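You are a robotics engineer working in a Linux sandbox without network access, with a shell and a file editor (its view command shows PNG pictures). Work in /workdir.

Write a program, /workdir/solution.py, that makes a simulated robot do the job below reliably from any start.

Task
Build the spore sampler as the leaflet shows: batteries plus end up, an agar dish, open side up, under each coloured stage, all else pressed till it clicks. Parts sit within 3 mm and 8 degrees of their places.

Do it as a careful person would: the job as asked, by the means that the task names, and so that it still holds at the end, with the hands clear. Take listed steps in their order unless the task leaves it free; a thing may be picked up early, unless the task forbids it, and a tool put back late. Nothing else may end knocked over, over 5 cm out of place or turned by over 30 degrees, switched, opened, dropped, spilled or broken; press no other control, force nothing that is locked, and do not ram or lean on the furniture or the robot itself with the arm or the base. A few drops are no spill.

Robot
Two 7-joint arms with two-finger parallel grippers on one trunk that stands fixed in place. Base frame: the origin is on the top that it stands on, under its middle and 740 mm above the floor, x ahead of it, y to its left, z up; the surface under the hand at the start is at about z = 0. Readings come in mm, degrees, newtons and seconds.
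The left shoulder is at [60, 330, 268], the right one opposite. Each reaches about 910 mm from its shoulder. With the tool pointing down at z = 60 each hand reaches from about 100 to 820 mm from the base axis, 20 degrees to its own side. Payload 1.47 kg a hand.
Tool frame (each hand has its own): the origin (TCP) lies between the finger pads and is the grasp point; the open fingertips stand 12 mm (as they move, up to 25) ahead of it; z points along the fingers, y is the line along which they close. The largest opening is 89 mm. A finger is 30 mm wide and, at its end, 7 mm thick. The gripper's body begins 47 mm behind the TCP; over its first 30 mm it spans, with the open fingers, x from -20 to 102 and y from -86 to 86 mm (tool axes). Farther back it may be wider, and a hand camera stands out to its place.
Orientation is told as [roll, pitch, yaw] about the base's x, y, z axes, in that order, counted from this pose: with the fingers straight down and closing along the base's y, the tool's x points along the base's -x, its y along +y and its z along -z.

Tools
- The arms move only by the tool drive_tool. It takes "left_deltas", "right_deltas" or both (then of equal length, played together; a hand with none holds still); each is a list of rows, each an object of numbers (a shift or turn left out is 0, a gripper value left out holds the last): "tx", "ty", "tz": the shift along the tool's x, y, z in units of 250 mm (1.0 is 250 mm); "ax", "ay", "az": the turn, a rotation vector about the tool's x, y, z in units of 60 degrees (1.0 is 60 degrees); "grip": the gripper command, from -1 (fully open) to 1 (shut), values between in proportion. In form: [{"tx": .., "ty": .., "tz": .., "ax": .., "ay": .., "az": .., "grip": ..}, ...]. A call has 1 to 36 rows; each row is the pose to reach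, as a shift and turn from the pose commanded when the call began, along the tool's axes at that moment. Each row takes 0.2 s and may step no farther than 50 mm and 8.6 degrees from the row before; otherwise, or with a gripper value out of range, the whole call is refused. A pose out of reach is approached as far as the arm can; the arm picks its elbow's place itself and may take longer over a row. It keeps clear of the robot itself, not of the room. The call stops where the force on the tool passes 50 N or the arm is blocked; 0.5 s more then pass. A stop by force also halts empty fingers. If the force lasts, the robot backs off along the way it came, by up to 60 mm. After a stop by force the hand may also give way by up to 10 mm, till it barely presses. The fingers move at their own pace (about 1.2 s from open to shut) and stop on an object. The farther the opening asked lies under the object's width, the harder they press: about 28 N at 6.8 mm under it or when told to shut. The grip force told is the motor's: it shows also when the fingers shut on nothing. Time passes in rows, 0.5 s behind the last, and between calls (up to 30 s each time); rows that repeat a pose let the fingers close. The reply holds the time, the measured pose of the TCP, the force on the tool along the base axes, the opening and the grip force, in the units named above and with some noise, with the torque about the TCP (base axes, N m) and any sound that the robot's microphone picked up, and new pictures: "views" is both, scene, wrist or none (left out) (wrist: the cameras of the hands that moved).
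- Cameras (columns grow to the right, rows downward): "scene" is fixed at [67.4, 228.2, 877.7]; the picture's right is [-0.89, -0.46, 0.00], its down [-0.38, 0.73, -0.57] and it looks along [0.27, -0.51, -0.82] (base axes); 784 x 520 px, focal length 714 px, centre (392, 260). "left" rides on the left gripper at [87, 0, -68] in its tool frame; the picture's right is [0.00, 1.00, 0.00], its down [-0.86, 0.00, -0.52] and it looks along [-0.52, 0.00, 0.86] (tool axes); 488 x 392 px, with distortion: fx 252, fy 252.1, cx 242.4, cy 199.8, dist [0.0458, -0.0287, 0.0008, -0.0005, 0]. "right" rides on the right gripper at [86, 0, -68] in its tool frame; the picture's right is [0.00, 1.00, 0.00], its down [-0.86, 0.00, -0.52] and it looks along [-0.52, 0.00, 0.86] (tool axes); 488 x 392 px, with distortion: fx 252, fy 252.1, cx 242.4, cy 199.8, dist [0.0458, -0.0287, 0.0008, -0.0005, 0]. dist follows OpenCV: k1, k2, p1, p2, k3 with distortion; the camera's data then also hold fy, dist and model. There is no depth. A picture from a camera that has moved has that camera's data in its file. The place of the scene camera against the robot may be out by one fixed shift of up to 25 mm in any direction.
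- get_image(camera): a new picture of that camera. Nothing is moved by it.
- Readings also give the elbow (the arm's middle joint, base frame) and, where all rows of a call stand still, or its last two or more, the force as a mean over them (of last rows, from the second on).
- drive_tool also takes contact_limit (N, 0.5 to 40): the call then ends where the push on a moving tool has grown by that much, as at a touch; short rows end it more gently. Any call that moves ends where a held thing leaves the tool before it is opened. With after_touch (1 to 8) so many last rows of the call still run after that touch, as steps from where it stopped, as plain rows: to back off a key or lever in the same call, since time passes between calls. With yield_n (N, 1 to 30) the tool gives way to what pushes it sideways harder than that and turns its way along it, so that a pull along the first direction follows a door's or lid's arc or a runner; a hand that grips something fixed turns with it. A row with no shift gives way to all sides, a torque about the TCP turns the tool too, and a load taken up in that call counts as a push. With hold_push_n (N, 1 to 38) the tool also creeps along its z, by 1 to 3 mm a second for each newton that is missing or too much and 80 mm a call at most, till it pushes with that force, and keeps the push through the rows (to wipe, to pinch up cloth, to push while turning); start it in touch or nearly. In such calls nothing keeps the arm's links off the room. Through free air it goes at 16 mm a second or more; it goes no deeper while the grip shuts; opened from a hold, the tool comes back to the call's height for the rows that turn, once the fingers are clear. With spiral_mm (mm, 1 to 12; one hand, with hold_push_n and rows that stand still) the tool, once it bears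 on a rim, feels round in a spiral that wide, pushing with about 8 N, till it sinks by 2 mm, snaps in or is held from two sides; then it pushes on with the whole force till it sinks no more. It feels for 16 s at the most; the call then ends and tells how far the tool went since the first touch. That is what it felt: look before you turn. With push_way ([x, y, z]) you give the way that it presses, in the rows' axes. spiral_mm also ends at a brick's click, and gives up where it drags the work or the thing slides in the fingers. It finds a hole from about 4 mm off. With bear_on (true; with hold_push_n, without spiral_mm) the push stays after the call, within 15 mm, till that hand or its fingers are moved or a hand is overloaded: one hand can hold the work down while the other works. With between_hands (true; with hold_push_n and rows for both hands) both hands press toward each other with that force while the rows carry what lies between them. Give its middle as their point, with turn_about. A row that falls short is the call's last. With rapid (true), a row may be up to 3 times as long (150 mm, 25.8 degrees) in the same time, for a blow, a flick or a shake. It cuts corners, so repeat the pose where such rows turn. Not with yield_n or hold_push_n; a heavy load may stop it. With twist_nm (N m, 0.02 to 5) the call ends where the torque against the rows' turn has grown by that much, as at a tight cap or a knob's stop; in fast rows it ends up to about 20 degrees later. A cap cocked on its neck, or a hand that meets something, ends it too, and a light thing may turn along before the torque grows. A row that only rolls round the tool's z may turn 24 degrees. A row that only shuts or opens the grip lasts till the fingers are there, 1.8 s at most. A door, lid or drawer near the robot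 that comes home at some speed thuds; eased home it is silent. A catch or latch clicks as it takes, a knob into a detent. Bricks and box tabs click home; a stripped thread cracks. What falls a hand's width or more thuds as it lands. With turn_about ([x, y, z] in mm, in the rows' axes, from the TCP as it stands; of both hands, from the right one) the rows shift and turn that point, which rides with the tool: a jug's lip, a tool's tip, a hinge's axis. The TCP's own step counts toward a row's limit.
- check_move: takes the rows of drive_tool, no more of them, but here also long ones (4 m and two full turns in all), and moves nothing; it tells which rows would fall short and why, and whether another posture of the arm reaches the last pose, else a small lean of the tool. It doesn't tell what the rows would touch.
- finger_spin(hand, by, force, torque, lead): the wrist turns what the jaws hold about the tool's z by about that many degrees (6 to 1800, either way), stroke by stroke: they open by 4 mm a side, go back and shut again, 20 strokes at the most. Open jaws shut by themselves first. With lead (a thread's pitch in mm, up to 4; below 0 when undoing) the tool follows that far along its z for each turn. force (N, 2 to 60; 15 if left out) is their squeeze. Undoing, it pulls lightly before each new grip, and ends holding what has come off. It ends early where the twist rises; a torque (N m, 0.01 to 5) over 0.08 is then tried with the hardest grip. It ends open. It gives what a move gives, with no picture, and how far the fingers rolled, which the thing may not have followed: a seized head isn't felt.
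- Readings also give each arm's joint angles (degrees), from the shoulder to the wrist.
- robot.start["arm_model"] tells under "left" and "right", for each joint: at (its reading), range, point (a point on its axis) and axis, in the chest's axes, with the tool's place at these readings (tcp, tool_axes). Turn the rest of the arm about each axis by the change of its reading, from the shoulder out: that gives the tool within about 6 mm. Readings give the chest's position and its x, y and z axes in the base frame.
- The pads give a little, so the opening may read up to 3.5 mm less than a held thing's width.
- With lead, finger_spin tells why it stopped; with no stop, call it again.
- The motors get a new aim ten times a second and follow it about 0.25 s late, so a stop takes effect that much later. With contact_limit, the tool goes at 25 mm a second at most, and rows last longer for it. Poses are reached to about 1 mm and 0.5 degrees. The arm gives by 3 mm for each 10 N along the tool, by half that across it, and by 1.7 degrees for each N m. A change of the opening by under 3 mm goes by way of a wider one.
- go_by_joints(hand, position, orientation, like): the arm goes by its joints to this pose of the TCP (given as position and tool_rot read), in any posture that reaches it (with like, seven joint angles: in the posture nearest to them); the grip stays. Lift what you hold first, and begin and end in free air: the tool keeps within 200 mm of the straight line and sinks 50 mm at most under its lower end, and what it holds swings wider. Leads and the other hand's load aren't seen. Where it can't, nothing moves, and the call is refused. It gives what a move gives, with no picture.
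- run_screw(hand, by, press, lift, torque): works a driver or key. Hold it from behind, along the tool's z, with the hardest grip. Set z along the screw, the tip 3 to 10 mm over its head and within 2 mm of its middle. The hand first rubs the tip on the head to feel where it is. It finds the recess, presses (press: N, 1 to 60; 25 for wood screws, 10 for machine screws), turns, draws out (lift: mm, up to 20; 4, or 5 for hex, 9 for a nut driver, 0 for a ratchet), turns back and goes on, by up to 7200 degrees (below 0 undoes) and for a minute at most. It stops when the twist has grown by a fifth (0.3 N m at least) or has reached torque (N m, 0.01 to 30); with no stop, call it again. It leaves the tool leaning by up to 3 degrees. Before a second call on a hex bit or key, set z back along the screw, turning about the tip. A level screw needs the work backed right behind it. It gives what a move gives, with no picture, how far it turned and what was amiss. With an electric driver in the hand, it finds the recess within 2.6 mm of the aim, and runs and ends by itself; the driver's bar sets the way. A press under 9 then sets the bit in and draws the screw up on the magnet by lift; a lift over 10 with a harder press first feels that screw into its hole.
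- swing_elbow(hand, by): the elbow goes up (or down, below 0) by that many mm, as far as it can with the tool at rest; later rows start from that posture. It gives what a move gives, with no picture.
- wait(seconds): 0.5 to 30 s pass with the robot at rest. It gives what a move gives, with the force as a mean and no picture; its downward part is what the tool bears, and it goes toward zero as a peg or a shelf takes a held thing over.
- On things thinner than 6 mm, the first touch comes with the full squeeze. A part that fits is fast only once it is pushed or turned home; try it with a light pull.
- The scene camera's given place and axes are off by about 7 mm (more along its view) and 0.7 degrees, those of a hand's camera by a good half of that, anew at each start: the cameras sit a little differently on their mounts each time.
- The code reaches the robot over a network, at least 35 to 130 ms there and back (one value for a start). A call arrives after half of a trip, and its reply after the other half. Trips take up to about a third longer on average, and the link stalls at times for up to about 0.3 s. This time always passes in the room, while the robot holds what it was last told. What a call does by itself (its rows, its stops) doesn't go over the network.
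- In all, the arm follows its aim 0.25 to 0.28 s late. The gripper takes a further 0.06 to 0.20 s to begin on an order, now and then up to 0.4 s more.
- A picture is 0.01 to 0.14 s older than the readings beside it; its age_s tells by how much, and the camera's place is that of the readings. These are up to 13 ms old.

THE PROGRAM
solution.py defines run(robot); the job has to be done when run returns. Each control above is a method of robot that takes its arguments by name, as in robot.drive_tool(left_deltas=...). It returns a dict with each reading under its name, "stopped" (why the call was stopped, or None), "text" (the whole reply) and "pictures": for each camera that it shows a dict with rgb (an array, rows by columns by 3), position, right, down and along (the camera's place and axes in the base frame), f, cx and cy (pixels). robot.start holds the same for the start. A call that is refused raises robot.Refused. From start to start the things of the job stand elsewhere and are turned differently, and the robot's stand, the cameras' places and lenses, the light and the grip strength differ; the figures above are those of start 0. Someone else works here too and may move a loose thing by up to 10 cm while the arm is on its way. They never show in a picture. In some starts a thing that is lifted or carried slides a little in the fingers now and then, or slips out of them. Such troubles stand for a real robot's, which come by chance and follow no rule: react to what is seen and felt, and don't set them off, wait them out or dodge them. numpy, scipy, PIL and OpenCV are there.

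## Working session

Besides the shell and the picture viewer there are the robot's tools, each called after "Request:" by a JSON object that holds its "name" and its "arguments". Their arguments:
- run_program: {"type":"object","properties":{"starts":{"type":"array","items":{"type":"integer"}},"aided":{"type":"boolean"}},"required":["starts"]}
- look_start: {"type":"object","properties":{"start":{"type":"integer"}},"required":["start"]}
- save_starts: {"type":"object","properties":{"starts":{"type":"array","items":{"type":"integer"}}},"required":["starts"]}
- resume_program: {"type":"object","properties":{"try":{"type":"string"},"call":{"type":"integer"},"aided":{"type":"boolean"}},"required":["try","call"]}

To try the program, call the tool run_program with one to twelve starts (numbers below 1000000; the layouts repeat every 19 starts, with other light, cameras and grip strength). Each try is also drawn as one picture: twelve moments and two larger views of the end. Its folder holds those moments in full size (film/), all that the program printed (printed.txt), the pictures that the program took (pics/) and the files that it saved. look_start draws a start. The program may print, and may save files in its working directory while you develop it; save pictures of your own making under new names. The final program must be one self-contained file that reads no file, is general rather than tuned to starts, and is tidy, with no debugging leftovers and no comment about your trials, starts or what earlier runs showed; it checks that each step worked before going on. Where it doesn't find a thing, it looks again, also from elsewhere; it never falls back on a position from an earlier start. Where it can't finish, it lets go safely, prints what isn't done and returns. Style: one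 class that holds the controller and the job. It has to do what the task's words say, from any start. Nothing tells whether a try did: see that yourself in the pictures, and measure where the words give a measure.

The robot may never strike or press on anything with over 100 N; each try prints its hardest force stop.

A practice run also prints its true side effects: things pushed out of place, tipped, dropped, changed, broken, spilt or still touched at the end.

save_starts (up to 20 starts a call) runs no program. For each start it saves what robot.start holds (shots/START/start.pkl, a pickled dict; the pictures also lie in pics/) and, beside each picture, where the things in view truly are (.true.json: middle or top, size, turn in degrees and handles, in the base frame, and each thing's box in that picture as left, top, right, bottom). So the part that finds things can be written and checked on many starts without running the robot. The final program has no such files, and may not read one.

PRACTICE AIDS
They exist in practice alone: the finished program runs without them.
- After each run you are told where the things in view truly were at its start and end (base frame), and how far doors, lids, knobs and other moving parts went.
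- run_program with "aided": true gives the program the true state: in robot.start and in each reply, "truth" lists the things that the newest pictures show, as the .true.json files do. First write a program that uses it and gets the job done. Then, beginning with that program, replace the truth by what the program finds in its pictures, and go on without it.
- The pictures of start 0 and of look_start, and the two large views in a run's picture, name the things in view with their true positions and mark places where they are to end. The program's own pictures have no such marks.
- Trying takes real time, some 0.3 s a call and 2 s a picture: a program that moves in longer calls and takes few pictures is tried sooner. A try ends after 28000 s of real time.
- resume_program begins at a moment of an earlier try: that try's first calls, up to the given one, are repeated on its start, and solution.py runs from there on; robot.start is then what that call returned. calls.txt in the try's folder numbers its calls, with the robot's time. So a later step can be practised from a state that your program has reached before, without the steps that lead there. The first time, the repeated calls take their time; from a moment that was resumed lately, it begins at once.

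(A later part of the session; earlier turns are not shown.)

```bash
cd /workdir; cat src/35_find.py src/50_look.py
```

```text
    # ------------------------------------------------------------------ finding things
    def screens(self, thing):
        """The blocks of the other things near one, which may hide it."""
        near = [blocks_of(other) for other in [self.base, *self.parts]
                if other and other.tag is not thing.tag and not thing.hand
                and np.linalg.norm((other.place - thing.place)[:2]) < 150]
        return grown(np.vstack(near), -1) if near else None

    def overhead(self, views, colour, level):
        """Maps of one level: the share of the views that show the colour there, and their count."""
        total = 0
        for view in views:
            eye, axes = self.camera(view)
            cells = np.c_[CELL * np.eye(3)[:, :2], np.r_[MAP_CORNER, level] - eye]
            free = self.layer(view, "free")
            both = cv2.warpPerspective(
                np.dstack([self.layer(view, colour) & free, free]), view.lens @ axes.T @ cells,
                MAP_SIZE, flags=cv2.WARP_INVERSE_MAP | cv2.INTER_NEAREST)
            near = cv2.circle(np.zeros(both.shape[:2], np.uint8), cell_of(eye), int(RANGE / CELL), 1, -1)
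            total = total + both * near[..., None]
        shown, count = cv2.split(total.astype(np.float32))
        return shown / (count + 0.3), count

    def votes(self, views, level, distance):
        """A map of one level: how much edge lies at this distance round each spot, facing it."""
        total = np.zeros(MAP_SIZE[::-1], np.float32)
        for view in views:
            eye, axes = self.camera(view)
            rays = self.layer(view, "contours") @ np.linalg.inv(view.lens).T @ axes.T
            here, ahead = rays[..., :2] * (level - eye[2]) / np.minimum(rays[..., 2:], -1e-3)
            near = np.hypot(*here.T) < RANGE
            here, along = here[near] + eye[:2], (ahead - here)[near]
            for side in (-distance, distance):
                at = np.array(cell_of(here + unit(along[:, ::-1]) * (side, -side)))
                inside = ((at >= 0) & (at < np.c_[list(MAP_SIZE)])).all(0)
                np.add.at(total, tuple(at[::-1, inside]), np.hypot(*along[inside].T).clip(0, 2.5))
        return cv2.GaussianBlur(total, None, 0.9)

    def spots(self, views, colour, level, radii):
        """The likeliest places of an outline of these half sizes, with this colour within."""
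        share, seen = self.overhead(views, colour, level)
        votes = {radius: self.votes(views, level, radius) for radius in radii}
        merit = np.sqrt(votes[radii[0]] * votes[radii[1]]) / (seen + 1.5)
        merit -= cv2.GaussianBlur(merit, None, 4)
        merit *= 0.1 + cv2.GaussianBlur(share, None, 0.5 * min(radii) / CELL)
        peaks = (merit == cv2.dilate(merit, np.ones((9, 9)))) & (merit > 0)
        return MAP_SPOTS[peaks][np.argsort(-merit[peaks])[:200]]

    @staticmethod
    def clear_of(spots, level, blocks):
        return spots[gaps(np.c_[spots, np.full(len(spots), level)], blocks) > 3]

    def best_views(self, views, point, count):
        """The nearest views that show the point."""
        seen = [(self.project(view, point), view) for view in views]
        seen = [(depth * (1 + (np.linalg.norm(pixel - view.lens[:2, 2]) / 260) ** 4), i)
                for i, ((pixel, depth), view) in enumerate(seen)
                if depth > 50 and self.pick(self.layer(view, "free"), pixel)]
        return [views[i] for _, i in sorted(seen)[:count]]

    def likeness(self, thing, views, shifts=np.zeros((1, 3))):
        """How well the pictures show the thing's edges and colours, for each shift of it."""
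        sums = np.zeros((4, len(shifts)))
        screens = self.screens(thing)
        for view in views:
            points, _, normals = self.edges_seen(view, thing, screens)
            doubled = np.c_[normals[:, 0] ** 2 - normals[:, 1] ** 2, 2 * normals.prod(1)]
            at = self.project(view, points + shifts[:, None])[0]
            usable = self.usable(view, thing, at)
            agreement = (self.pick(self.layer(view, "edges"), at) * doubled).sum(-1)
            sums[:2] += (agreement * usable).sum(1), usable.sum(1)
            for colour, points in thing.shape.paint.items():
                points = points[self.in_sight(view, thing, points, 0.15, screens)]
                at = self.project(view, thing.place + points @ thing.axes.T + shifts[:, None])[0]
                usable = self.usable(view, thing, at)
                sums[2:] += (self.pick(self.layer(view, colour), at) * usable).sum(1), usable.sum(1)
        likeness = sums[0] / (sums[1] + 10) * (sums[2] + 2) / (sums[3] + 4)
        return likeness, likeness * np.sqrt(sums[1])

    @staticmethod
    def stances(shape):
        """The ways that a thing may be turned where it rests: upright, upside down, lying, leaning."""
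        def ways(lean, step, axis=(0, 1, 0), end=360):
            return list(turn(UP, np.arange(0, end, step)) @ turn(axis, lean))

        if shape is BASE:
            return [ways(0, 4)]
        if not shape.radius:
            return [ways(0, 9, end=180) + ways(14, 12) + ways(10, 12, (1, 0, 0)), ways(180, 9, end=180),
                    ways(90, 9, end=180) + ways(90, 9, (1, 0, 0), 180)]
        return [ways(0, 360) + ways(18, 60), ways(180, 360) + ways(160, 60),
                ways(shape.lies_at, 15),
                ways(38, 30) + ways(62, 24) + ways(228 - shape.lies_at, 30)]

    def search(self, shape, spot, views, floor, thorough=False):
        """The best account of the pictures by a thing of this shape near the spot."""
        views = self.best_views(views, np.r_[spot[:2], floor + shape.height / 2], 1 if shape is BASE else 4)
        shifts = patch(*[np.arange(-12, 13, 3)] * 2, 0)
        slack = [9, 9, 15, 0, 0, 5] if shape is BASE else [4, 4, 3, 8, 8, 8]
        best = None
        for rank, stances in enumerate(self.stances(shape) if views else ()):
            if rank > 1 and (not thorough or best.likeness > SURE + 0.1 and best.match > 0.6):
                break
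            guesses = []
            for axes in stances:
                place = spot[:2] - axes[:2, 2] * shape.height / 2
                guess = thing_at(shape, np.r_[place, floor - (shape.hull @ axes[2]).min()], axes)
                evidence = self.likeness(guess, views[:3], shifts)[1]
                guess.place += shifts[evidence.argmax()]
                guesses.append((evidence.max(), guess))
            for _, guess in sorted(guesses, key=lambda pair: -pair[0])[:3]:
                found = self.judged(self.fit(guess, views, slack, (5, 3, 2, 1.5)), views)
                best = found if not best or found.merit > best.merit else best
        return self.open_side(best, views, slack) if best and shape.mouth else best

    def open_side(self, box, views, slack):
        """The box as it was found or turned over: the seam round its closed side helps to tell."""
        seamed = changed(box, shape=changed(box.shape, edges=np.vstack([box.shape.edges, COVER_SEAM])))
        twins = [self.judged(self.fit(displaced(seamed, 0, twist), views, slack, (3, 2, 1.5)), views)
                 for twist in turn(box.axes[:, 1], np.array([0, 180]))]
        return changed(max(twins, key=lambda twin: twin.merit), shape=box.shape)

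    def judged(self, thing, views):
        """A fitted thing, with its likeness and its merit against other accounts of the same pictures."""
        thing.likeness, thing.evidence = (score[0] for score in self.likeness(thing, views))
        thing.clarity = thing.likeness * thing.match
        weight = sum(self.shown(thing, view) for view in views)
        thing.merit = max(thing.likeness, 0) * max(thing.match - 0.3, 0.02) * weight
        return thing

    def ground(self, point):
        """The height of what a loose thing at this point would rest on."""
        under = [blocks_of(thing)[0] for thing in (self.board, self.base) if thing]
        return max([row[6] for row in under if gaps(np.r_[point[:2], row[6]], row[None]) <= 0.01] + [0])

    def taken(self, shape):
        """Where a missing part of this shape can't be."""
        known = [part for part in self.parts if not part.seated or part.shape is shape]
        return np.vstack([self.fixtures, *map(blocks_of, known)])

    def find_base(self, views):
        """The base, sought by its steel ring."""
        colour, level, *radii = BASE.sign
        for spot in self.clear_of(self.spots(views, colour, level + 7, radii), 5, self.fixtures)[:12]:
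            base = self.search(BASE, spot, views, 0)
            if base and base.likeness > 0.5:
                return base
        return None

    def find_fixtures(self, views):
        """Map the board with its block, the leaflet behind it and the cloths."""
        wood = self.overhead(views, "wood", 9)[0]
        inner, outer = (cv2.blur(wood, (int(340 / CELL) + k, int(634 / CELL) + k)) for k in (0, 10))
        at = np.unravel_index((inner - 0.9 * outer).argmax(), wood.shape)
        self.board = self.fit(thing_at(BOARD, np.r_[MAP_SPOTS[at], 0], np.eye(3)), views,
                              [20, 20, 0, 0, 0, 3], (12, 8, 4, 2))
        place, axes = self.board.place, self.board.axes
        leaflet = thing_at(LEAFLET, place + axes @ (173.5, 0, 8), axes @ turn((0, 1, 0), 30.6))
        shifts = patch(np.arange(-6, 19, 3), np.arange(-150, 151, 3), 0)
        leaflet.place += shifts[self.likeness(leaflet, views, shifts)[1].argmax()]
        leaflet = self.fit(leaflet, views, [5, 5, 0, 0, 0, 3], (8, 5, 3, 2))
        yaw = np.degrees(np.arctan2(-leaflet.axes[0, 1], leaflet.axes[1, 1]))
        x, y, _ = leaflet.place + turn(UP, yaw) @ (-3, 0, 0)
        self.fixtures = np.vstack([
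            *[block(*row) for row in STAND], block(x + 90, y, 90, 210, 2, 0, 268, yaw, 0.59),
            block(*(place + axes @ (-98, -10, 0))[:2], 19, 19, 0, 0, 26)])
        cloth = cv2.blur(self.overhead(views, "dyed", 25)[0], (5, 5)) > 0.45
        depth = cv2.distanceTransform(cloth.astype(np.uint8), cv2.DIST_L2, 3) * CELL
        cores = (depth > 42) & (gaps(np.dstack([MAP_SPOTS, depth * 0 + 25]), self.fixtures) > 0)
        cores[np.arange(len(cores)) % 5 > 0] = cores[:, np.arange(cores.shape[1]) % 5 > 0] = False
        self.cloths = np.vstack([self.fixtures[:0], *[
            block(*spot, 0, 0, r - 4, 0, 55) for spot, r in zip(MAP_SPOTS[cores], depth[cores])]])

    def missing(self):
        """How many parts of each kind are at no known place."""
        known = self.parts + [part for part in self.held.values() if part]
        return COUNTS - Counter(kind for kind in SHAPES for part in known if part.shape is SHAPES[kind])

    def leads(self, kind, views, effort):
        """Spots where a missing part of this kind may be, each with the height that it would rest at."""
        shape, count = SHAPES[kind], self.missing()[kind] + effort
        colour, level, *radii = shape.sign
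        lying = next(iter(shape.paint)), shape.radius or radii[0], (shape.radius or radii[1], shape.height / 2)
        taken, deck = self.taken(shape), self.base.place[2] + BASE.height
        leads = []
        for colour, level, radii in [(colour, level, radii), lying][:effort]:
            spots = self.spots(views, colour, level + 4.5, radii)
            spots = self.clear_of(spots, 10, np.vstack([taken, blocks_of(self.base)]))
            leads += [(spot, self.ground(spot)) for spot in spots[:count]]
            if self.seat is not None:
                spots = self.clear_of(self.spots(views, colour, deck + level, radii), deck + 5, taken)
                leads += [(spot, deck) for spot in spots[:count] if self.ground(spot) > deck - 1]
        return leads + ([] if self.seat is None else [(self.seat, self.seat[2])])

    def find_parts(self, views):
        """Add the missing parts, as far as the pictures show them."""
        for effort in (1, 3) if views else ():
            for kind, wanted in self.missing().items():
                shape, found = SHAPES[kind], []
                for spot, floor in self.leads(kind, views, effort):
                    if sum(part.likeness > SURE + 0.1 * (effort > 1) for part in found) < wanted:
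                        part = self.search(shape, spot, views, floor, effort > 1)
                        if part and lowest(part) > (floor if floor > 2 * BOARD.height else 0) - 4:
                            found.append(part)
                self.admit(kind, found, effort > 1)

    def admit(self, kind, found, lenient):
        """Take the clearest of these finds for real; of those at one place, only one."""
        taken = self.taken(SHAPES[kind])
        for part in sorted(found, key=lambda part: -part.clarity):
            score = min(part.likeness, part.match)
            likely = score > 0.3 if lenient else score > SURE and tilt(part) < 25
            refuted = part.clarity < part.shape.least_clarity + 0.07 and among(part, self.phantoms)
            if likely and gaps(middle(part), taken) > 3:
                taken = np.vstack([taken, blocks_of(part)])
                if kind in self.missing() and not refuted:
                    self.parts.append(self.settled(part))

    def settled(self, part):
        """The part, set level on the ground if it is nearly so."""
        ground, rims = self.ground(part.place), hull_of(part)
        astride = len({self.ground(point) for point in rims[::max(1, len(rims) // 30)]}) > 1
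        if tilt(part) < (4 if astride else 12) and abs(part.place[2] - ground) < 5:
            return changed(part, place=np.r_[middle(part)[:2], ground], axes=turn(UP, heading(part.axes[:, 0])))
        if part.shape.radius:
            return changed(part, axes=turn(UP, heading(part.axes[:, 2])) @ turn((0, 1, 0), tilt(part)))
        return part

    def forget(self, part):
        self.parts = [other for other in self.parts if other.tag is not part.tag]

    def remember(self, part):
        self.forget(part)
        self.parts.append(part)

    # ------------------------------------------------------------------ looking round
    def park(self, hand):
        return self.travel(hand, *park_pose(hand))

    def use(self, hand):
        """Make way for this hand: the other one goes to its own side."""
        if self.active != hand:
            self.park(OTHER[hand])
            self.active = hand

    def look(self, hand, point, stands):
        """A list of one picture of the point, from the first stand (yaw, pitch, distance) in reach."""
        opening = self.opening(hand) if self.held[hand] else FULL_OPENING
        for yaw, pitch, distance in stands:
            axes = tool_axes(yaw, pitch)
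            position = point - axes @ (CAMERA_PLACE + distance * CAMERA_AXIS)
            if self.is_free(hand, position, axes, opening) and self.travel(hand, position, axes):
                if self.opening(hand) < opening - 5 and not self.held[hand]:
                    self.set_opening(hand, opening)
                return [self.snap(hand)]
        return []

    def look_round(self, hand, point, distance, count):
        """Pictures of a point from several sides."""
        self.use(hand)
        bearing = heading(point - self.arms[hand].shoulder)
        views = []
        for yaw, pitch in sorted(ROUND[:count], reverse=bool(self.joints(hand)[6] < 0)):
            views += self.look(hand, point, [(bearing + 180 + yaw, pitch + lean, distance + more)
                                             for more in (0, 60, 120) for lean in (0, 20, -15, 35)])
        return views

    def scan(self, hand, offset=0):
        """Pictures of this hand's side of the table, from above."""
        self.use(hand)
        ys = np.arange(500, -101, -200) if hand == "left" else np.arange(-700, -299, 200)
        stands = [(SIDE[hand] * yaw, CAMERA_PITCH, 350) for yaw in (0, -20, 20, 45)]
        return [view for x, row in ((230, ys), (470, ys[::-1])) for y in row
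                for view in self.look(hand, np.array([x - offset / 2, y + offset, 0]), stands)]

    def survey(self):
        """Find the base, calibrate the cameras on it, and map the table."""
        for hand in HANDS:
            self.drive(hand, np.r_[self.pose(hand)[0][:2], 360])
        views = []
        for offset in 0, 100, -60:
            views += self.scan("left", offset) + self.scan("right", offset)
            self.base = self.find_base(views)
            if self.base:
                break
        else:
            return False
        self.find_fixtures(views)
        for hand in HANDS[::-1]:
            views += self.look_round(hand, self.base.place + 46 * UP, 200, 6)
            own = [view for view in views if view.hand == hand]
            self.base = self.fit(self.base, own, [20, 20, 3, 0.1, 0.1, 10],
                                 (14, 10, 8, 6, 4, 3, 2, 1.5, 1.5), calibrate=True)
        for view in views:
            view.layers = {}
        self.find_fixtures(views)
        self.find_parts(views)
        for part in self.parts:
            part.inspected = tilt(part) < 1
        return True

    def shown(self, thing, view):
        """How many points of a thing's edges the picture should show."""
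        return self.usable(view, thing, self.edges_seen(view, thing, self.screens(thing))[1]).sum()

    def in_view(self, part, view, share):
        """Whether the picture should show this share of a part's edges."""
        return self.shown(part, view) > max(30, share * len(self.edges_seen(view, part)[0]))

    def gone(self, part, views):
        """Whether the pictures show the whole place of a part from above, and no such part there."""
        rays = [(view, self.camera(view)[0] - part.place) for view in self.best_views(views, middle(part), 2)]
        views = [view for view, ray in rays
                 if np.linalg.norm(ray) < 420 and angle(ray, UP) < 62 and self.in_view(part, view, 0.85)]
        shifts = patch(*[np.arange(-3, 3.1, 1.5)] * 2, 0)
        return bool(views) and max(self.likeness(part, [view], shifts)[0].max() for view in views) < 0.15

    def take_stock(self, views):
        """Strike off the parts that have left their places, and find the missing ones."""
        self.parts = [part for part in self.parts if part.seated or not self.gone(part, views)]
        known = len(self.parts)
        self.find_parts(views)
        return self.parts[known:]

    def seek(self, point):
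        """Look round a point for the missing parts, and over the whole table if they aren't there."""
        point = np.r_[point[:2], 20]
        near = [hand for hand in HANDS if np.linalg.norm(point - self.arms[hand].shoulder) < 680]
        hand = self.active if self.active in near else HANDS[int(point[1] < 0)]
        views = self.look_round(hand, point, 240, 4)
        if len(views) < 3:
            views += self.look_round(OTHER[hand], point, 240, 4)
        for part in self.take_stock(views):
            part.inspected = np.linalg.norm((middle(part) - point)[:2]) < 80
            if part.inspected and tilt(part) > 1 and part.clarity < part.shape.least_clarity and not self.searches:
                self.forget(part)
                self.phantoms.append(part)
        for offset in 0, 100:
            if self.missing():
                self.take_stock(self.scan(self.active, offset) + self.scan(OTHER[self.active], offset))

    def lose(self, part):
        self.forget(part)
        self.seek(middle(part))

    # ------------------------------------------------------------------ close looks
    def sight(self, thing, view, slack):
        """The thing where one picture shows it, not far from where it was."""
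        return self.judged(self.fit(thing, [view], slack, (7, 5, 3, 2, 1.5)), [view])

    def confirm(self, part, view):
        """The part that the hand is over, unless it or a neighbour has been moved."""
        moved = [other for other in self.parts if not other.seated and other.tag is not part.tag
                 and np.linalg.norm(other.place - part.place) < 200 and not among(other, self.doubted)
                 and self.gone(other, [view])]
        self.doubted += moved
        seen = part
        if self.in_view(part, view, 0.35):
            seen = self.sight(part, view, [4, 4, 0, 0, 0, 4])
            if seen.likeness < (0.25 if seen.match < 0.45 else 0.12):
                self.phantoms.append(part)
                moved.append(part)
        if moved:
            for lost in moved:
                self.forget(lost)
            self.seek(middle(moved[-1]))
            return None
        self.remember(seen)
        return seen if np.linalg.norm(seen.place - part.place) < 4 else None

    def sits(self, hand, part):
        """Whether the part is seen on its seat, from where the hand is or else from all round."""
        for again in False, True:
            views = self.look_round(hand, middle(part), 200, 3) if again else [self.snap(hand)]
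            seen = self.judged(self.fit(part, views, [2, 2, 1.5, 3, 3, 3], (6, 4, 3, 2, 1.5)), views)
            if seen.likeness > 0.15 and np.linalg.norm(seen.place - part.place) < 3 and tilt(seen) < 3.8:
                return True
        return False

    def sight_grip(self, hand):
        """Note how the part appears in the fingers before it is lifted.

        The part is set right across the line of sight only: along it, a picture tells less than is known.
        """
        view, part = self.snap(hand), self.in_room(hand)
        seen = self.fit(part, [view], GRIP_SLACK, (4, 3, 2, 1.5), view.tool[1])
        ray, off = unit(middle(part) - self.camera(view)[0]), middle(seen) - middle(part)
        self.held[hand].place += ((off - ray * (off @ ray)) @ view.tool[1]) * (1, 0, 1)
        self.held[hand].appears = self.appearance(seen, view)

    def appearance(self, part, view):
        """A held part in the tool's axes, with those edges of it in the picture that a slide would shift."""
        _, pixels, normals = self.edges_seen(view, part)
        offsets, weights = self.edge_offsets(view, pixels, normals, 1.5)
        weights = weights * self.usable(view, part, pixels) * (np.abs(offsets) < 1.2) * normals[:, 1] ** 2
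        return changed(in_axes(part, *view.tool), marks=(pixels + offsets[:, None] * normals, normals, weights))

    def sight_held(self, hand, view):
        """Follow the part if it has slid or turned in the fingers since the last picture."""
        position, axes = view.tool
        part = self.held[hand]
        pixels, normals, weights = part.appears.marks
        offsets, clarity = self.edge_offsets(view, pixels, normals, 1.5)
        if weights[(clarity > 0) & (np.abs(offsets) < 0.6)].sum() > 0.42 * weights.sum():
            return
        before = from_axes(part.appears, position, axes)
        shifts = patch(np.arange(-12, 12.1, 1.2), 0, np.arange(-9, 15.1, 1.2)) @ axes.T
        guesses = []
        for twist in turn(axes[:, 1], np.arange(-25, 26, 5)):
            guess = displaced(before, 0, twist)
            evidence = self.likeness(guess, [view], shifts)[1]
            guesses.append((evidence.max(), displaced(guess, shifts[evidence.argmax()])))
        outcomes = []
        for guess in [before] + [guess for _, guess in sorted(guesses, key=lambda pair: -pair[0])[:5]]:
            seen = self.judged(self.fit(guess, [view], GRIP_SLACK, (4, 3, 2, 2, 1.5), axes), [view])
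            shift, twist = (middle(seen) - middle(before)) @ axes, axes.T @ seen.axes @ part.appears.axes.T
            if np.linalg.norm(shift) > 1.7 or angle(seen.axes[:, 2], before.axes[:, 2]) > 2.5:
                slid = changed(displaced(part, shift, twist), appears=self.appearance(seen, view))
                outcomes.append((seen.evidence * seen.match, slid))
            else:
                outcomes.append((1.25 * seen.evidence * seen.match, part))
        self.held[hand] = max(outcomes, key=lambda pair: pair[0])[1]
        view.held = self.in_room(hand)

    def sight_seat(self, view, target):
        """Measure the base, and the stage under the target. Tells whether the base was there."""
        if self.shown(self.base, view) < 60:
            return True
        base = self.sight(self.base, view, [3, 3, 0.3, 0, 0, 2])
        if base.likeness < 0.35:
            views = self.look_round(view.hand, self.base.place + BASE.height * UP, 300, 3)
            return not self.follow_base(views) and self.travel(view.hand, *view.tool)
        self.move_base(base)
        for stage in self.stack_under(target.place)[-1:]:
            self.remember(self.sight(stage, view, [0.5, 0.5, 0.2, 0, 0, 0]))
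        return True

    def follow_base(self, views):
        """Find the base anew, near where it was. Tells whether it has been moved."""
        shifts = patch(*[np.arange(-120, 121, 3)] * 2, 0)
        guesses = []
        for twist in turn(UP, np.arange(-45, 46, 3)):
            guess = changed(self.base, axes=twist @ self.base.axes)
            evidence = self.likeness(guess, self.best_views(views, guess.place, 2), shifts)[1]
            guesses.append((evidence.max(), changed(guess, place=guess.place + shifts[evidence.argmax()])))
        base = max(guesses, key=lambda pair: pair[0])[1]
        base = self.judged(self.fit(base, views, [4, 4, 2, 0, 0, 3], (7, 5, 3, 2, 1.5)), views)
        moved = np.linalg.norm(base.place - self.base.place) + angle(base.axes[:, 0], self.base.axes[:, 0])
        if base.likeness > 0.35:
            self.move_base(base)
        return base.likeness > 0.35 and moved > 4

    def move_base(self, base):
        """Take the base, and all that is built on it, to be at a new place."""
        twist = base.axes @ self.base.axes.T
        self.parts = [changed(part, place=base.place + twist @ (part.place - self.base.place),
                              axes=twist @ part.axes) if part.seated else part for part in self.parts]
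        self.base = base

    def stack_under(self, place):
        """The stages, and the cone, that sit under a place; the topmost last."""
        return sorted((part for part in self.parts if part.seated and part.shape.tiers
                       and np.linalg.norm((part.place - place)[:2]) < 10), key=lambda part: part.place[2])

    def seat_for(self, part, foot):
        """The part as it is to sit; in the stack, that is on the stage under it."""
        place = self.base.place + self.base.axes @ foot
        for stage in self.stack_under(place)[-1:]:
            place[:2] = stage.place[:2]
        return changed(part, place=place, axes=self.base.axes, seated=True, hand=None)
```

```bash
cd /workdir; cat src/40_plan.py; cp solution.py tmp/final_v11.py
```

```text
    # ------------------------------------------------------------------ planning
    def in_room(self, hand):
        """The part in a hand, as it lies in the room."""
        return from_axes(self.held[hand], *self.pose(hand))

    def body(self, hand, q, openings, load=None):
        """Balls that enclose the hand, its load, the wrist and the forearm, for rows of joint angles."""
        points, _, axes = self.forward(hand, q)
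        balls = np.vstack([hand_balls(opening) for opening in openings])
        if load:
            hull = hull_of(load)[::max(1, len(load.shape.hull) // 40)]
            balls = np.vstack([balls, np.c_[hull, np.zeros(len(hull))]])
        arm = [np.linspace(points[:, 3], points[:, 5], 6, axis=1), points[:, 6:7]]
        centres = points[:, 7:] + balls[:, :3] @ axes.transpose(0, 2, 1)
        return np.hstack([centres, *arm]), np.r_[balls[:, 3], [50] * 7]

    def arm_blocks(self, hand, q):
        """The room that the robot keeps free round its columns, and round this arm at these angles."""
        points, joints, _ = self.forward(hand, q)
        shoulder, elbow, inward = points[0, 0], points[0, 2], -SIDE[hand] * joints[0, 1]
        upper = np.linspace(shoulder, elbow, 4)[1:] + 75 * inward
        return np.vstack([
            *[block(*arm.shoulder[:2], 0, 0, 72, 0, 320) for arm in self.arms.values()],
            *[block(arm.shoulder[0] + 10, arm.shoulder[1], 0, 0, 75, 0, 80) for arm in self.arms.values()],
            block(*(shoulder + 57 * inward)[:2], 21, 0, 55, 180, 346, heading(inward)),
            *[block(x, y, 0, 0, 62, z - 62, z + 62)
              for x, y, z in np.vstack([upper, self.body(hand, q, [0])[0][0, -11:]])]])

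    def surroundings(self, without=None):
        """All that a hand must keep off; loose parts with a margin."""
        things = [thing for thing in [self.base, *self.parts]
                  if thing and not (without and thing.tag is without.tag)]
        return np.vstack([self.fixtures, *[
            grown(blocks_of(thing), 0 if thing.seated or thing is self.base else 2) for thing in things]])

    @staticmethod
    def room_for(centres, radii, blocks):
        """The gap between each ball and the nearest block, up to 40."""
        flat = centres.reshape(-1, 3)
        low, high = flat.min(0), flat.max(0)
        size = np.hypot(blocks[:, 2], blocks[:, 3]) + blocks[:, 4] + blocks[:, 8] * blocks[:, 6] + 95
        near = (np.abs(blocks[:, :2] - (low + high)[:2] / 2) < (high - low)[:2] / 2 + size[:, None]).all(1)
        return np.minimum(gaps(centres, blocks[near]) - radii, 40)

    def ways(self, hand, hold, target, openings, least=0.5):
        """The tool poses at which a part held so lies as the target does, the best first."""
        turns = np.arange(0, 360, (15 if tilt(target) < 3 else 7.5) if target.shape.radius else 180)
        axes = target.axes @ turn(UP, turns) @ hold.axes.T
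        return self.feasible(hand, target.place - axes @ hold.place, axes, target, openings, least)

    def feasible(self, hand, positions, axes, part, openings, least=0.5):
        """Those of these tool poses at which the hand is clear of all but the part, the best first."""
        balls = np.vstack([hand_balls(opening) for opening in openings])
        centres, radii = positions[:, None] + balls[:, :3] @ axes.transpose(0, 2, 1), balls[:, 3]
        floor = np.minimum(gaps(centres, blocks_of(self.board)), centres[..., 2]) - radii
        good = (axes[:, 2, 2] < 0) & (floor.min(1) > least)
        if not good.any():
            return []
        positions, axes, centres, floor = positions[good], axes[good], centres[good], floor[good].min(1)
        blocks = self.surroundings(part)
        room = self.room_for(centres, radii, blocks) - 3 * (radii > 10)
        cost = ((4 / (np.maximum(room, 0) + 2) ** 2).sum(1) + angle(axes[:, :, 2], -UP) / 10 + 2 * (floor < 1.2)
                + np.maximum(6 - self.room_for(centres, radii, self.cloths).min(1), 0) / 2)
        good = room.min(1) > least
        if not good.any():
            return []
        positions, axes, cost = positions[good], axes[good], cost[good]
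        q, limits = self.inverse(hand, np.vstack([positions, positions + HOVER * UP]), np.vstack([axes, axes]))
        centres, radii = self.body(hand, q, openings[-1:])
        arm = np.minimum(self.room_for(centres, radii, self.parked[OTHER[hand]]).min(1),
                         self.room_for(centres[:, -7:], radii[-7:], blocks).min(1) - 8)
        limits, arm = limits.reshape(2, -1).min(0), arm.reshape(2, -1).min(0)
        cost += (np.maximum(25 - limits, 0) / 5 + np.maximum(12 - arm, 0) ** 2 / 25
                 + np.abs(q[:len(axes), 6] - self.joints(hand)[6]) / 200)
        for other, position, frame in self.failures:
            alike = (other == hand) & (np.linalg.norm(positions - position, axis=1) < 15)
            cost += alike * (angle(axes[:, :, 2], frame[:, 2]) < 12) * 3
            limits[alike & (np.linalg.norm(turn_between(axes, frame), axis=1) < 25)] = 0
        return [Record(cost=cost[i], position=positions[i], axes=axes[i])
                for i in np.argsort(cost) if limits[i] > 1 and arm[i] > -3]

    @staticmethod
    def holds(part, leans):
        """The ways to have a part between the fingers, in the tool's axes."""
        shape, lying = part.shape, abs(tilt(part) - 90) < 45
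        leans = sorted({(sign * lean, aside) for lean, aside in leans for sign in (1, -1)})
        for (rank, (width, low, high)), (lean, aside) in product(enumerate(shape.grips), leans):
            tool = tool_axes(0 if rank else 90, lean)
            sine, cosine = np.abs(tool[2, ::2])
            depth = 4 * sine ** 4
            start = low + (15 - aside) * sine + depth * cosine
            touch = np.array([-aside * np.sign(tool[2, 0]), 0, fingertip(width) - depth])
            for level in np.arange(start, high - 3.99, 2.5)[:2 if 3 < tilt(part) < 45 else 1]:
                cost = 4 * rank + abs(lean) / 10 + max(0, 8 + level - high) + level - start - min(aside, 0) / 2
                hold = changed(part, place=touch - tool.T @ (level * UP), axes=tool.T, width=width, cost=cost)
                yield hold
                if tilt(part) > 100 and width > 1.9 * shape.radius:
                    axes = tool.T @ turn((1, 0, 0), 180)
                    yield changed(hold, place=touch - axes @ ((high - level) * UP), axes=axes)
        if lying and shape.height > 3 * shape.radius > 0:
            for aside, depth, axes in product((0, -9, 9), (5, 1, -2), turn((1, 0, 0), np.array([-90, 90]))):
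                place = (aside, 0, fingertip(shape.height) - depth) - axes[:, 2] * shape.height / 2
                yield changed(part, place=place, axes=axes, width=shape.height, cost=17 + abs(aside) / 5 - depth)

    def grips(self, part, leans=LEANS, least=0.5):
        """The ways that either hand can take the part where it lies, the best first."""
        grips = []
        for hold, hand in product(self.holds(part, leans), HANDS):
            for spare in (24,) if part.seated else (12, 7):
                opening = min(hold.width + spare, FULL_OPENING)
                ways = self.ways(hand, hold, part, (opening,) if part.seated else (hold.width, opening), least)
                if ways:
                    cost = hold.cost + ways[0].cost + 2 * (hand != self.active) + 3 * (spare < 12)
                    grips.append(Record(cost=cost, hand=hand, hold=hold, opening=opening, way=ways[0]))
                    break
        return sorted(grips, key=lambda grip: grip.cost)

    def plan_move(self, grips, targets):
        """The best of these grips with which the part can be put at one of the targets."""
        best = None
        for grip in grips:
            width = grip.hold.width
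            for target in targets if not best or grip.cost < best.cost else ():
                puts = self.ways(grip.hand, grip.hold, target, (width, width + RELEASE))
                if puts and (not best or grip.cost + puts[0].cost < best.cost):
                    best = changed(grip, cost=grip.cost + puts[0].cost, target=target)
                if puts:
                    break
        return best

    @staticmethod
    def shoving_poses(part, ahead):
        """Tool poses with the leading edge of the shut fingers just behind a part, in line with its middle."""
        centre, balls, blocks = middle(part), hand_balls(SHUT), blocks_of(part)
        behind = centre + (((hull_of(part) - centre) @ ahead).min() - 5) * ahead
        for yaw, trail, lean in product(range(0, 360, 90), (0, 25, 50), range(-45, 46, 15)):
            upright = tool_axes(heading(ahead) + yaw)
            axes = turn(np.cross(ahead, UP), trail) @ turn(ahead, lean) @ upright
            for x, rise in product((0, -10, 10) if yaw % 180 else [0], (0, 4)):
                edge = ahead @ upright * (15, 7.5, 0) + (x, 0, fingertip(SHUT) - 2)
                position = behind + rise * UP - axes @ edge
                if (gaps(position + balls[:, :3] @ axes.T, blocks) - balls[:, 3]).min() > 2:
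                    yield position, axes

    def shoves(self, part, by):
        """For each hand that has one, the best way to slide the part by this much."""
        poses = [np.array(column) for column in zip(*self.shoving_poses(part, unit(by)))]
        stops = np.outer((0.25, 0.5, 0.75, 1), by + 5 * unit(by))
        for hand in HANDS if poses else ():
            for way in self.feasible(hand, *poses, part, [SHUT]):
                if len(self.feasible(hand, way.position + stops, np.array([way.axes] * 4), part, [SHUT])) == 4:
                    yield changed(way, hand=hand, by=stops[-1])
                    break

    def is_free(self, hand, position, axes, opening):
        """Whether the arm can stand at this pose, well clear of everything."""
        q, limits = self.inverse(hand, position, axes)
        centres, radii = self.body(hand, q, [self.opening(hand), opening], self.held[hand])
        blocks = np.vstack([self.surroundings(), self.parked[OTHER[hand]]])
        return (limits[0] > 2 and (centres[..., 2] - radii).min() > CRUISE - 8
                and self.room_for(centres, radii, blocks).min() > 20)

    def clearance(self, hand, q):
        """For rows of joint angles: the arm's gaps to the things about, to its lowest level, to the other arm."""
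        centres, radii = self.body(hand, q, [self.opening(hand)], self.held[hand])
        other_arm = self.arm_blocks(OTHER[hand], self.joints(OTHER[hand])[None])
        return np.min([self.room_for(centres, radii, self.surroundings()), centres[..., 2] - radii - CRUISE + 15,
                       self.room_for(centres, radii, other_arm)], axis=2)

    def path_is_clear(self, hand, stops):
        """Whether the arm keeps clear while its joints go straight through these stops."""
        legs = [np.linspace(a, b, 2 + int((np.abs(b - a) / (2, 2, 3, 3, 6, 6, 12)).max()))
                for a, b in zip(stops, stops[1:])]
        things, floor, other_arm = self.clearance(hand, np.vstack([self.joints(hand), *legs]))
        room = np.min([things, floor, other_arm + max(10, 8 - other_arm[0])], axis=0)[1:]
        return room.min() >= min(15, min(room[0], room[-1]) - 1) and room.min() > 5

    def exits_from(self, hand, pose, level):
        """Lists of stops that lead from a pose up to a level: straight up, toward the shoulder, or ahead."""
        point, axes = pose
        high = np.r_[point[:2], max(point[2], level)]
        low, out = np.minimum(high, point + 30 * UP), (point - self.arms[hand].shoulder) * (1, 1, 0)
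        return [[(stop, axes) for stop in stops]
                for stops in ([high], [low, high - out + 400 * unit(out)], [low, high + (120, 0, 0)])]

    def fly(self, hand, position, axes, opening):
        """Bring the tool to a pose in free air: up, across and down. Tells whether it got there.

        An opening is set before the way down, where nothing is between or beside the fingers.
        """
        tries = 0
        for (leave, arrive), level in product(sorted(product(range(3), repeat=2), key=max), range(100, 440, 40)):
            start = self.aim[hand]
            stops = (self.exits_from(hand, start, level)[leave]
                     + self.exits_from(hand, (position, axes), level)[arrive][::-1])
            q, limits = self.inverse(hand, *zip(*stops))
            lift = stops[0][0][2] > start[0][2]
            if not lift:
                q[0], limits[0] = self.joints(hand), 9
            if tries > 2 * max(leave, arrive) or limits.min() < 0 or not self.path_is_clear(hand, q):
                continue
            stopped = (lift and self.drive(hand, stops[0][0])
                       or any(self.go(hand, *stop, angles) for stop, angles in zip(stops[1:], q[1:])))
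            if not stopped and opening:
                self.set_opening(hand, opening)
            if not stopped and stops[-1][0][2] > position[2]:
                stopped = self.drive(hand, position)
            if not stopped or self.held[hand] and not self.in_fingers(hand):
                return not stopped
            tries += 1
        return False

    def back_out(self, hand):
        """Shift a cramped arm's tool a little, the way that gains most room. Tells whether it did."""
        position, axes = self.aim[hand]
        shifts = patch((0, -30, 30), (0, -30, 30), (0, 30))
        stops = position + np.vstack([shifts / 2, shifts])
        q, limits = self.inverse(hand, stops, [axes] * len(stops))
        lack = np.maximum(25 - np.vstack([self.clearance(hand, q), 3 * limits]), 0)
        best = (lack ** 2).reshape(-1, len(shifts)).sum(0).argmin()
        return shifts[best].any() and not self.shift(hand, shifts[best], pace=5, contact_limit=5)

    def travel(self, hand, position, axes, opening=None):
        """Fly to a pose, if need be from where there is more room. Tells whether the tool got there."""
        for _ in range(4):
            if self.fly(hand, position, axes, opening):
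                return True
            if self.held[hand] and not self.in_fingers(hand) or not self.back_out(hand):
                break
        return False
```

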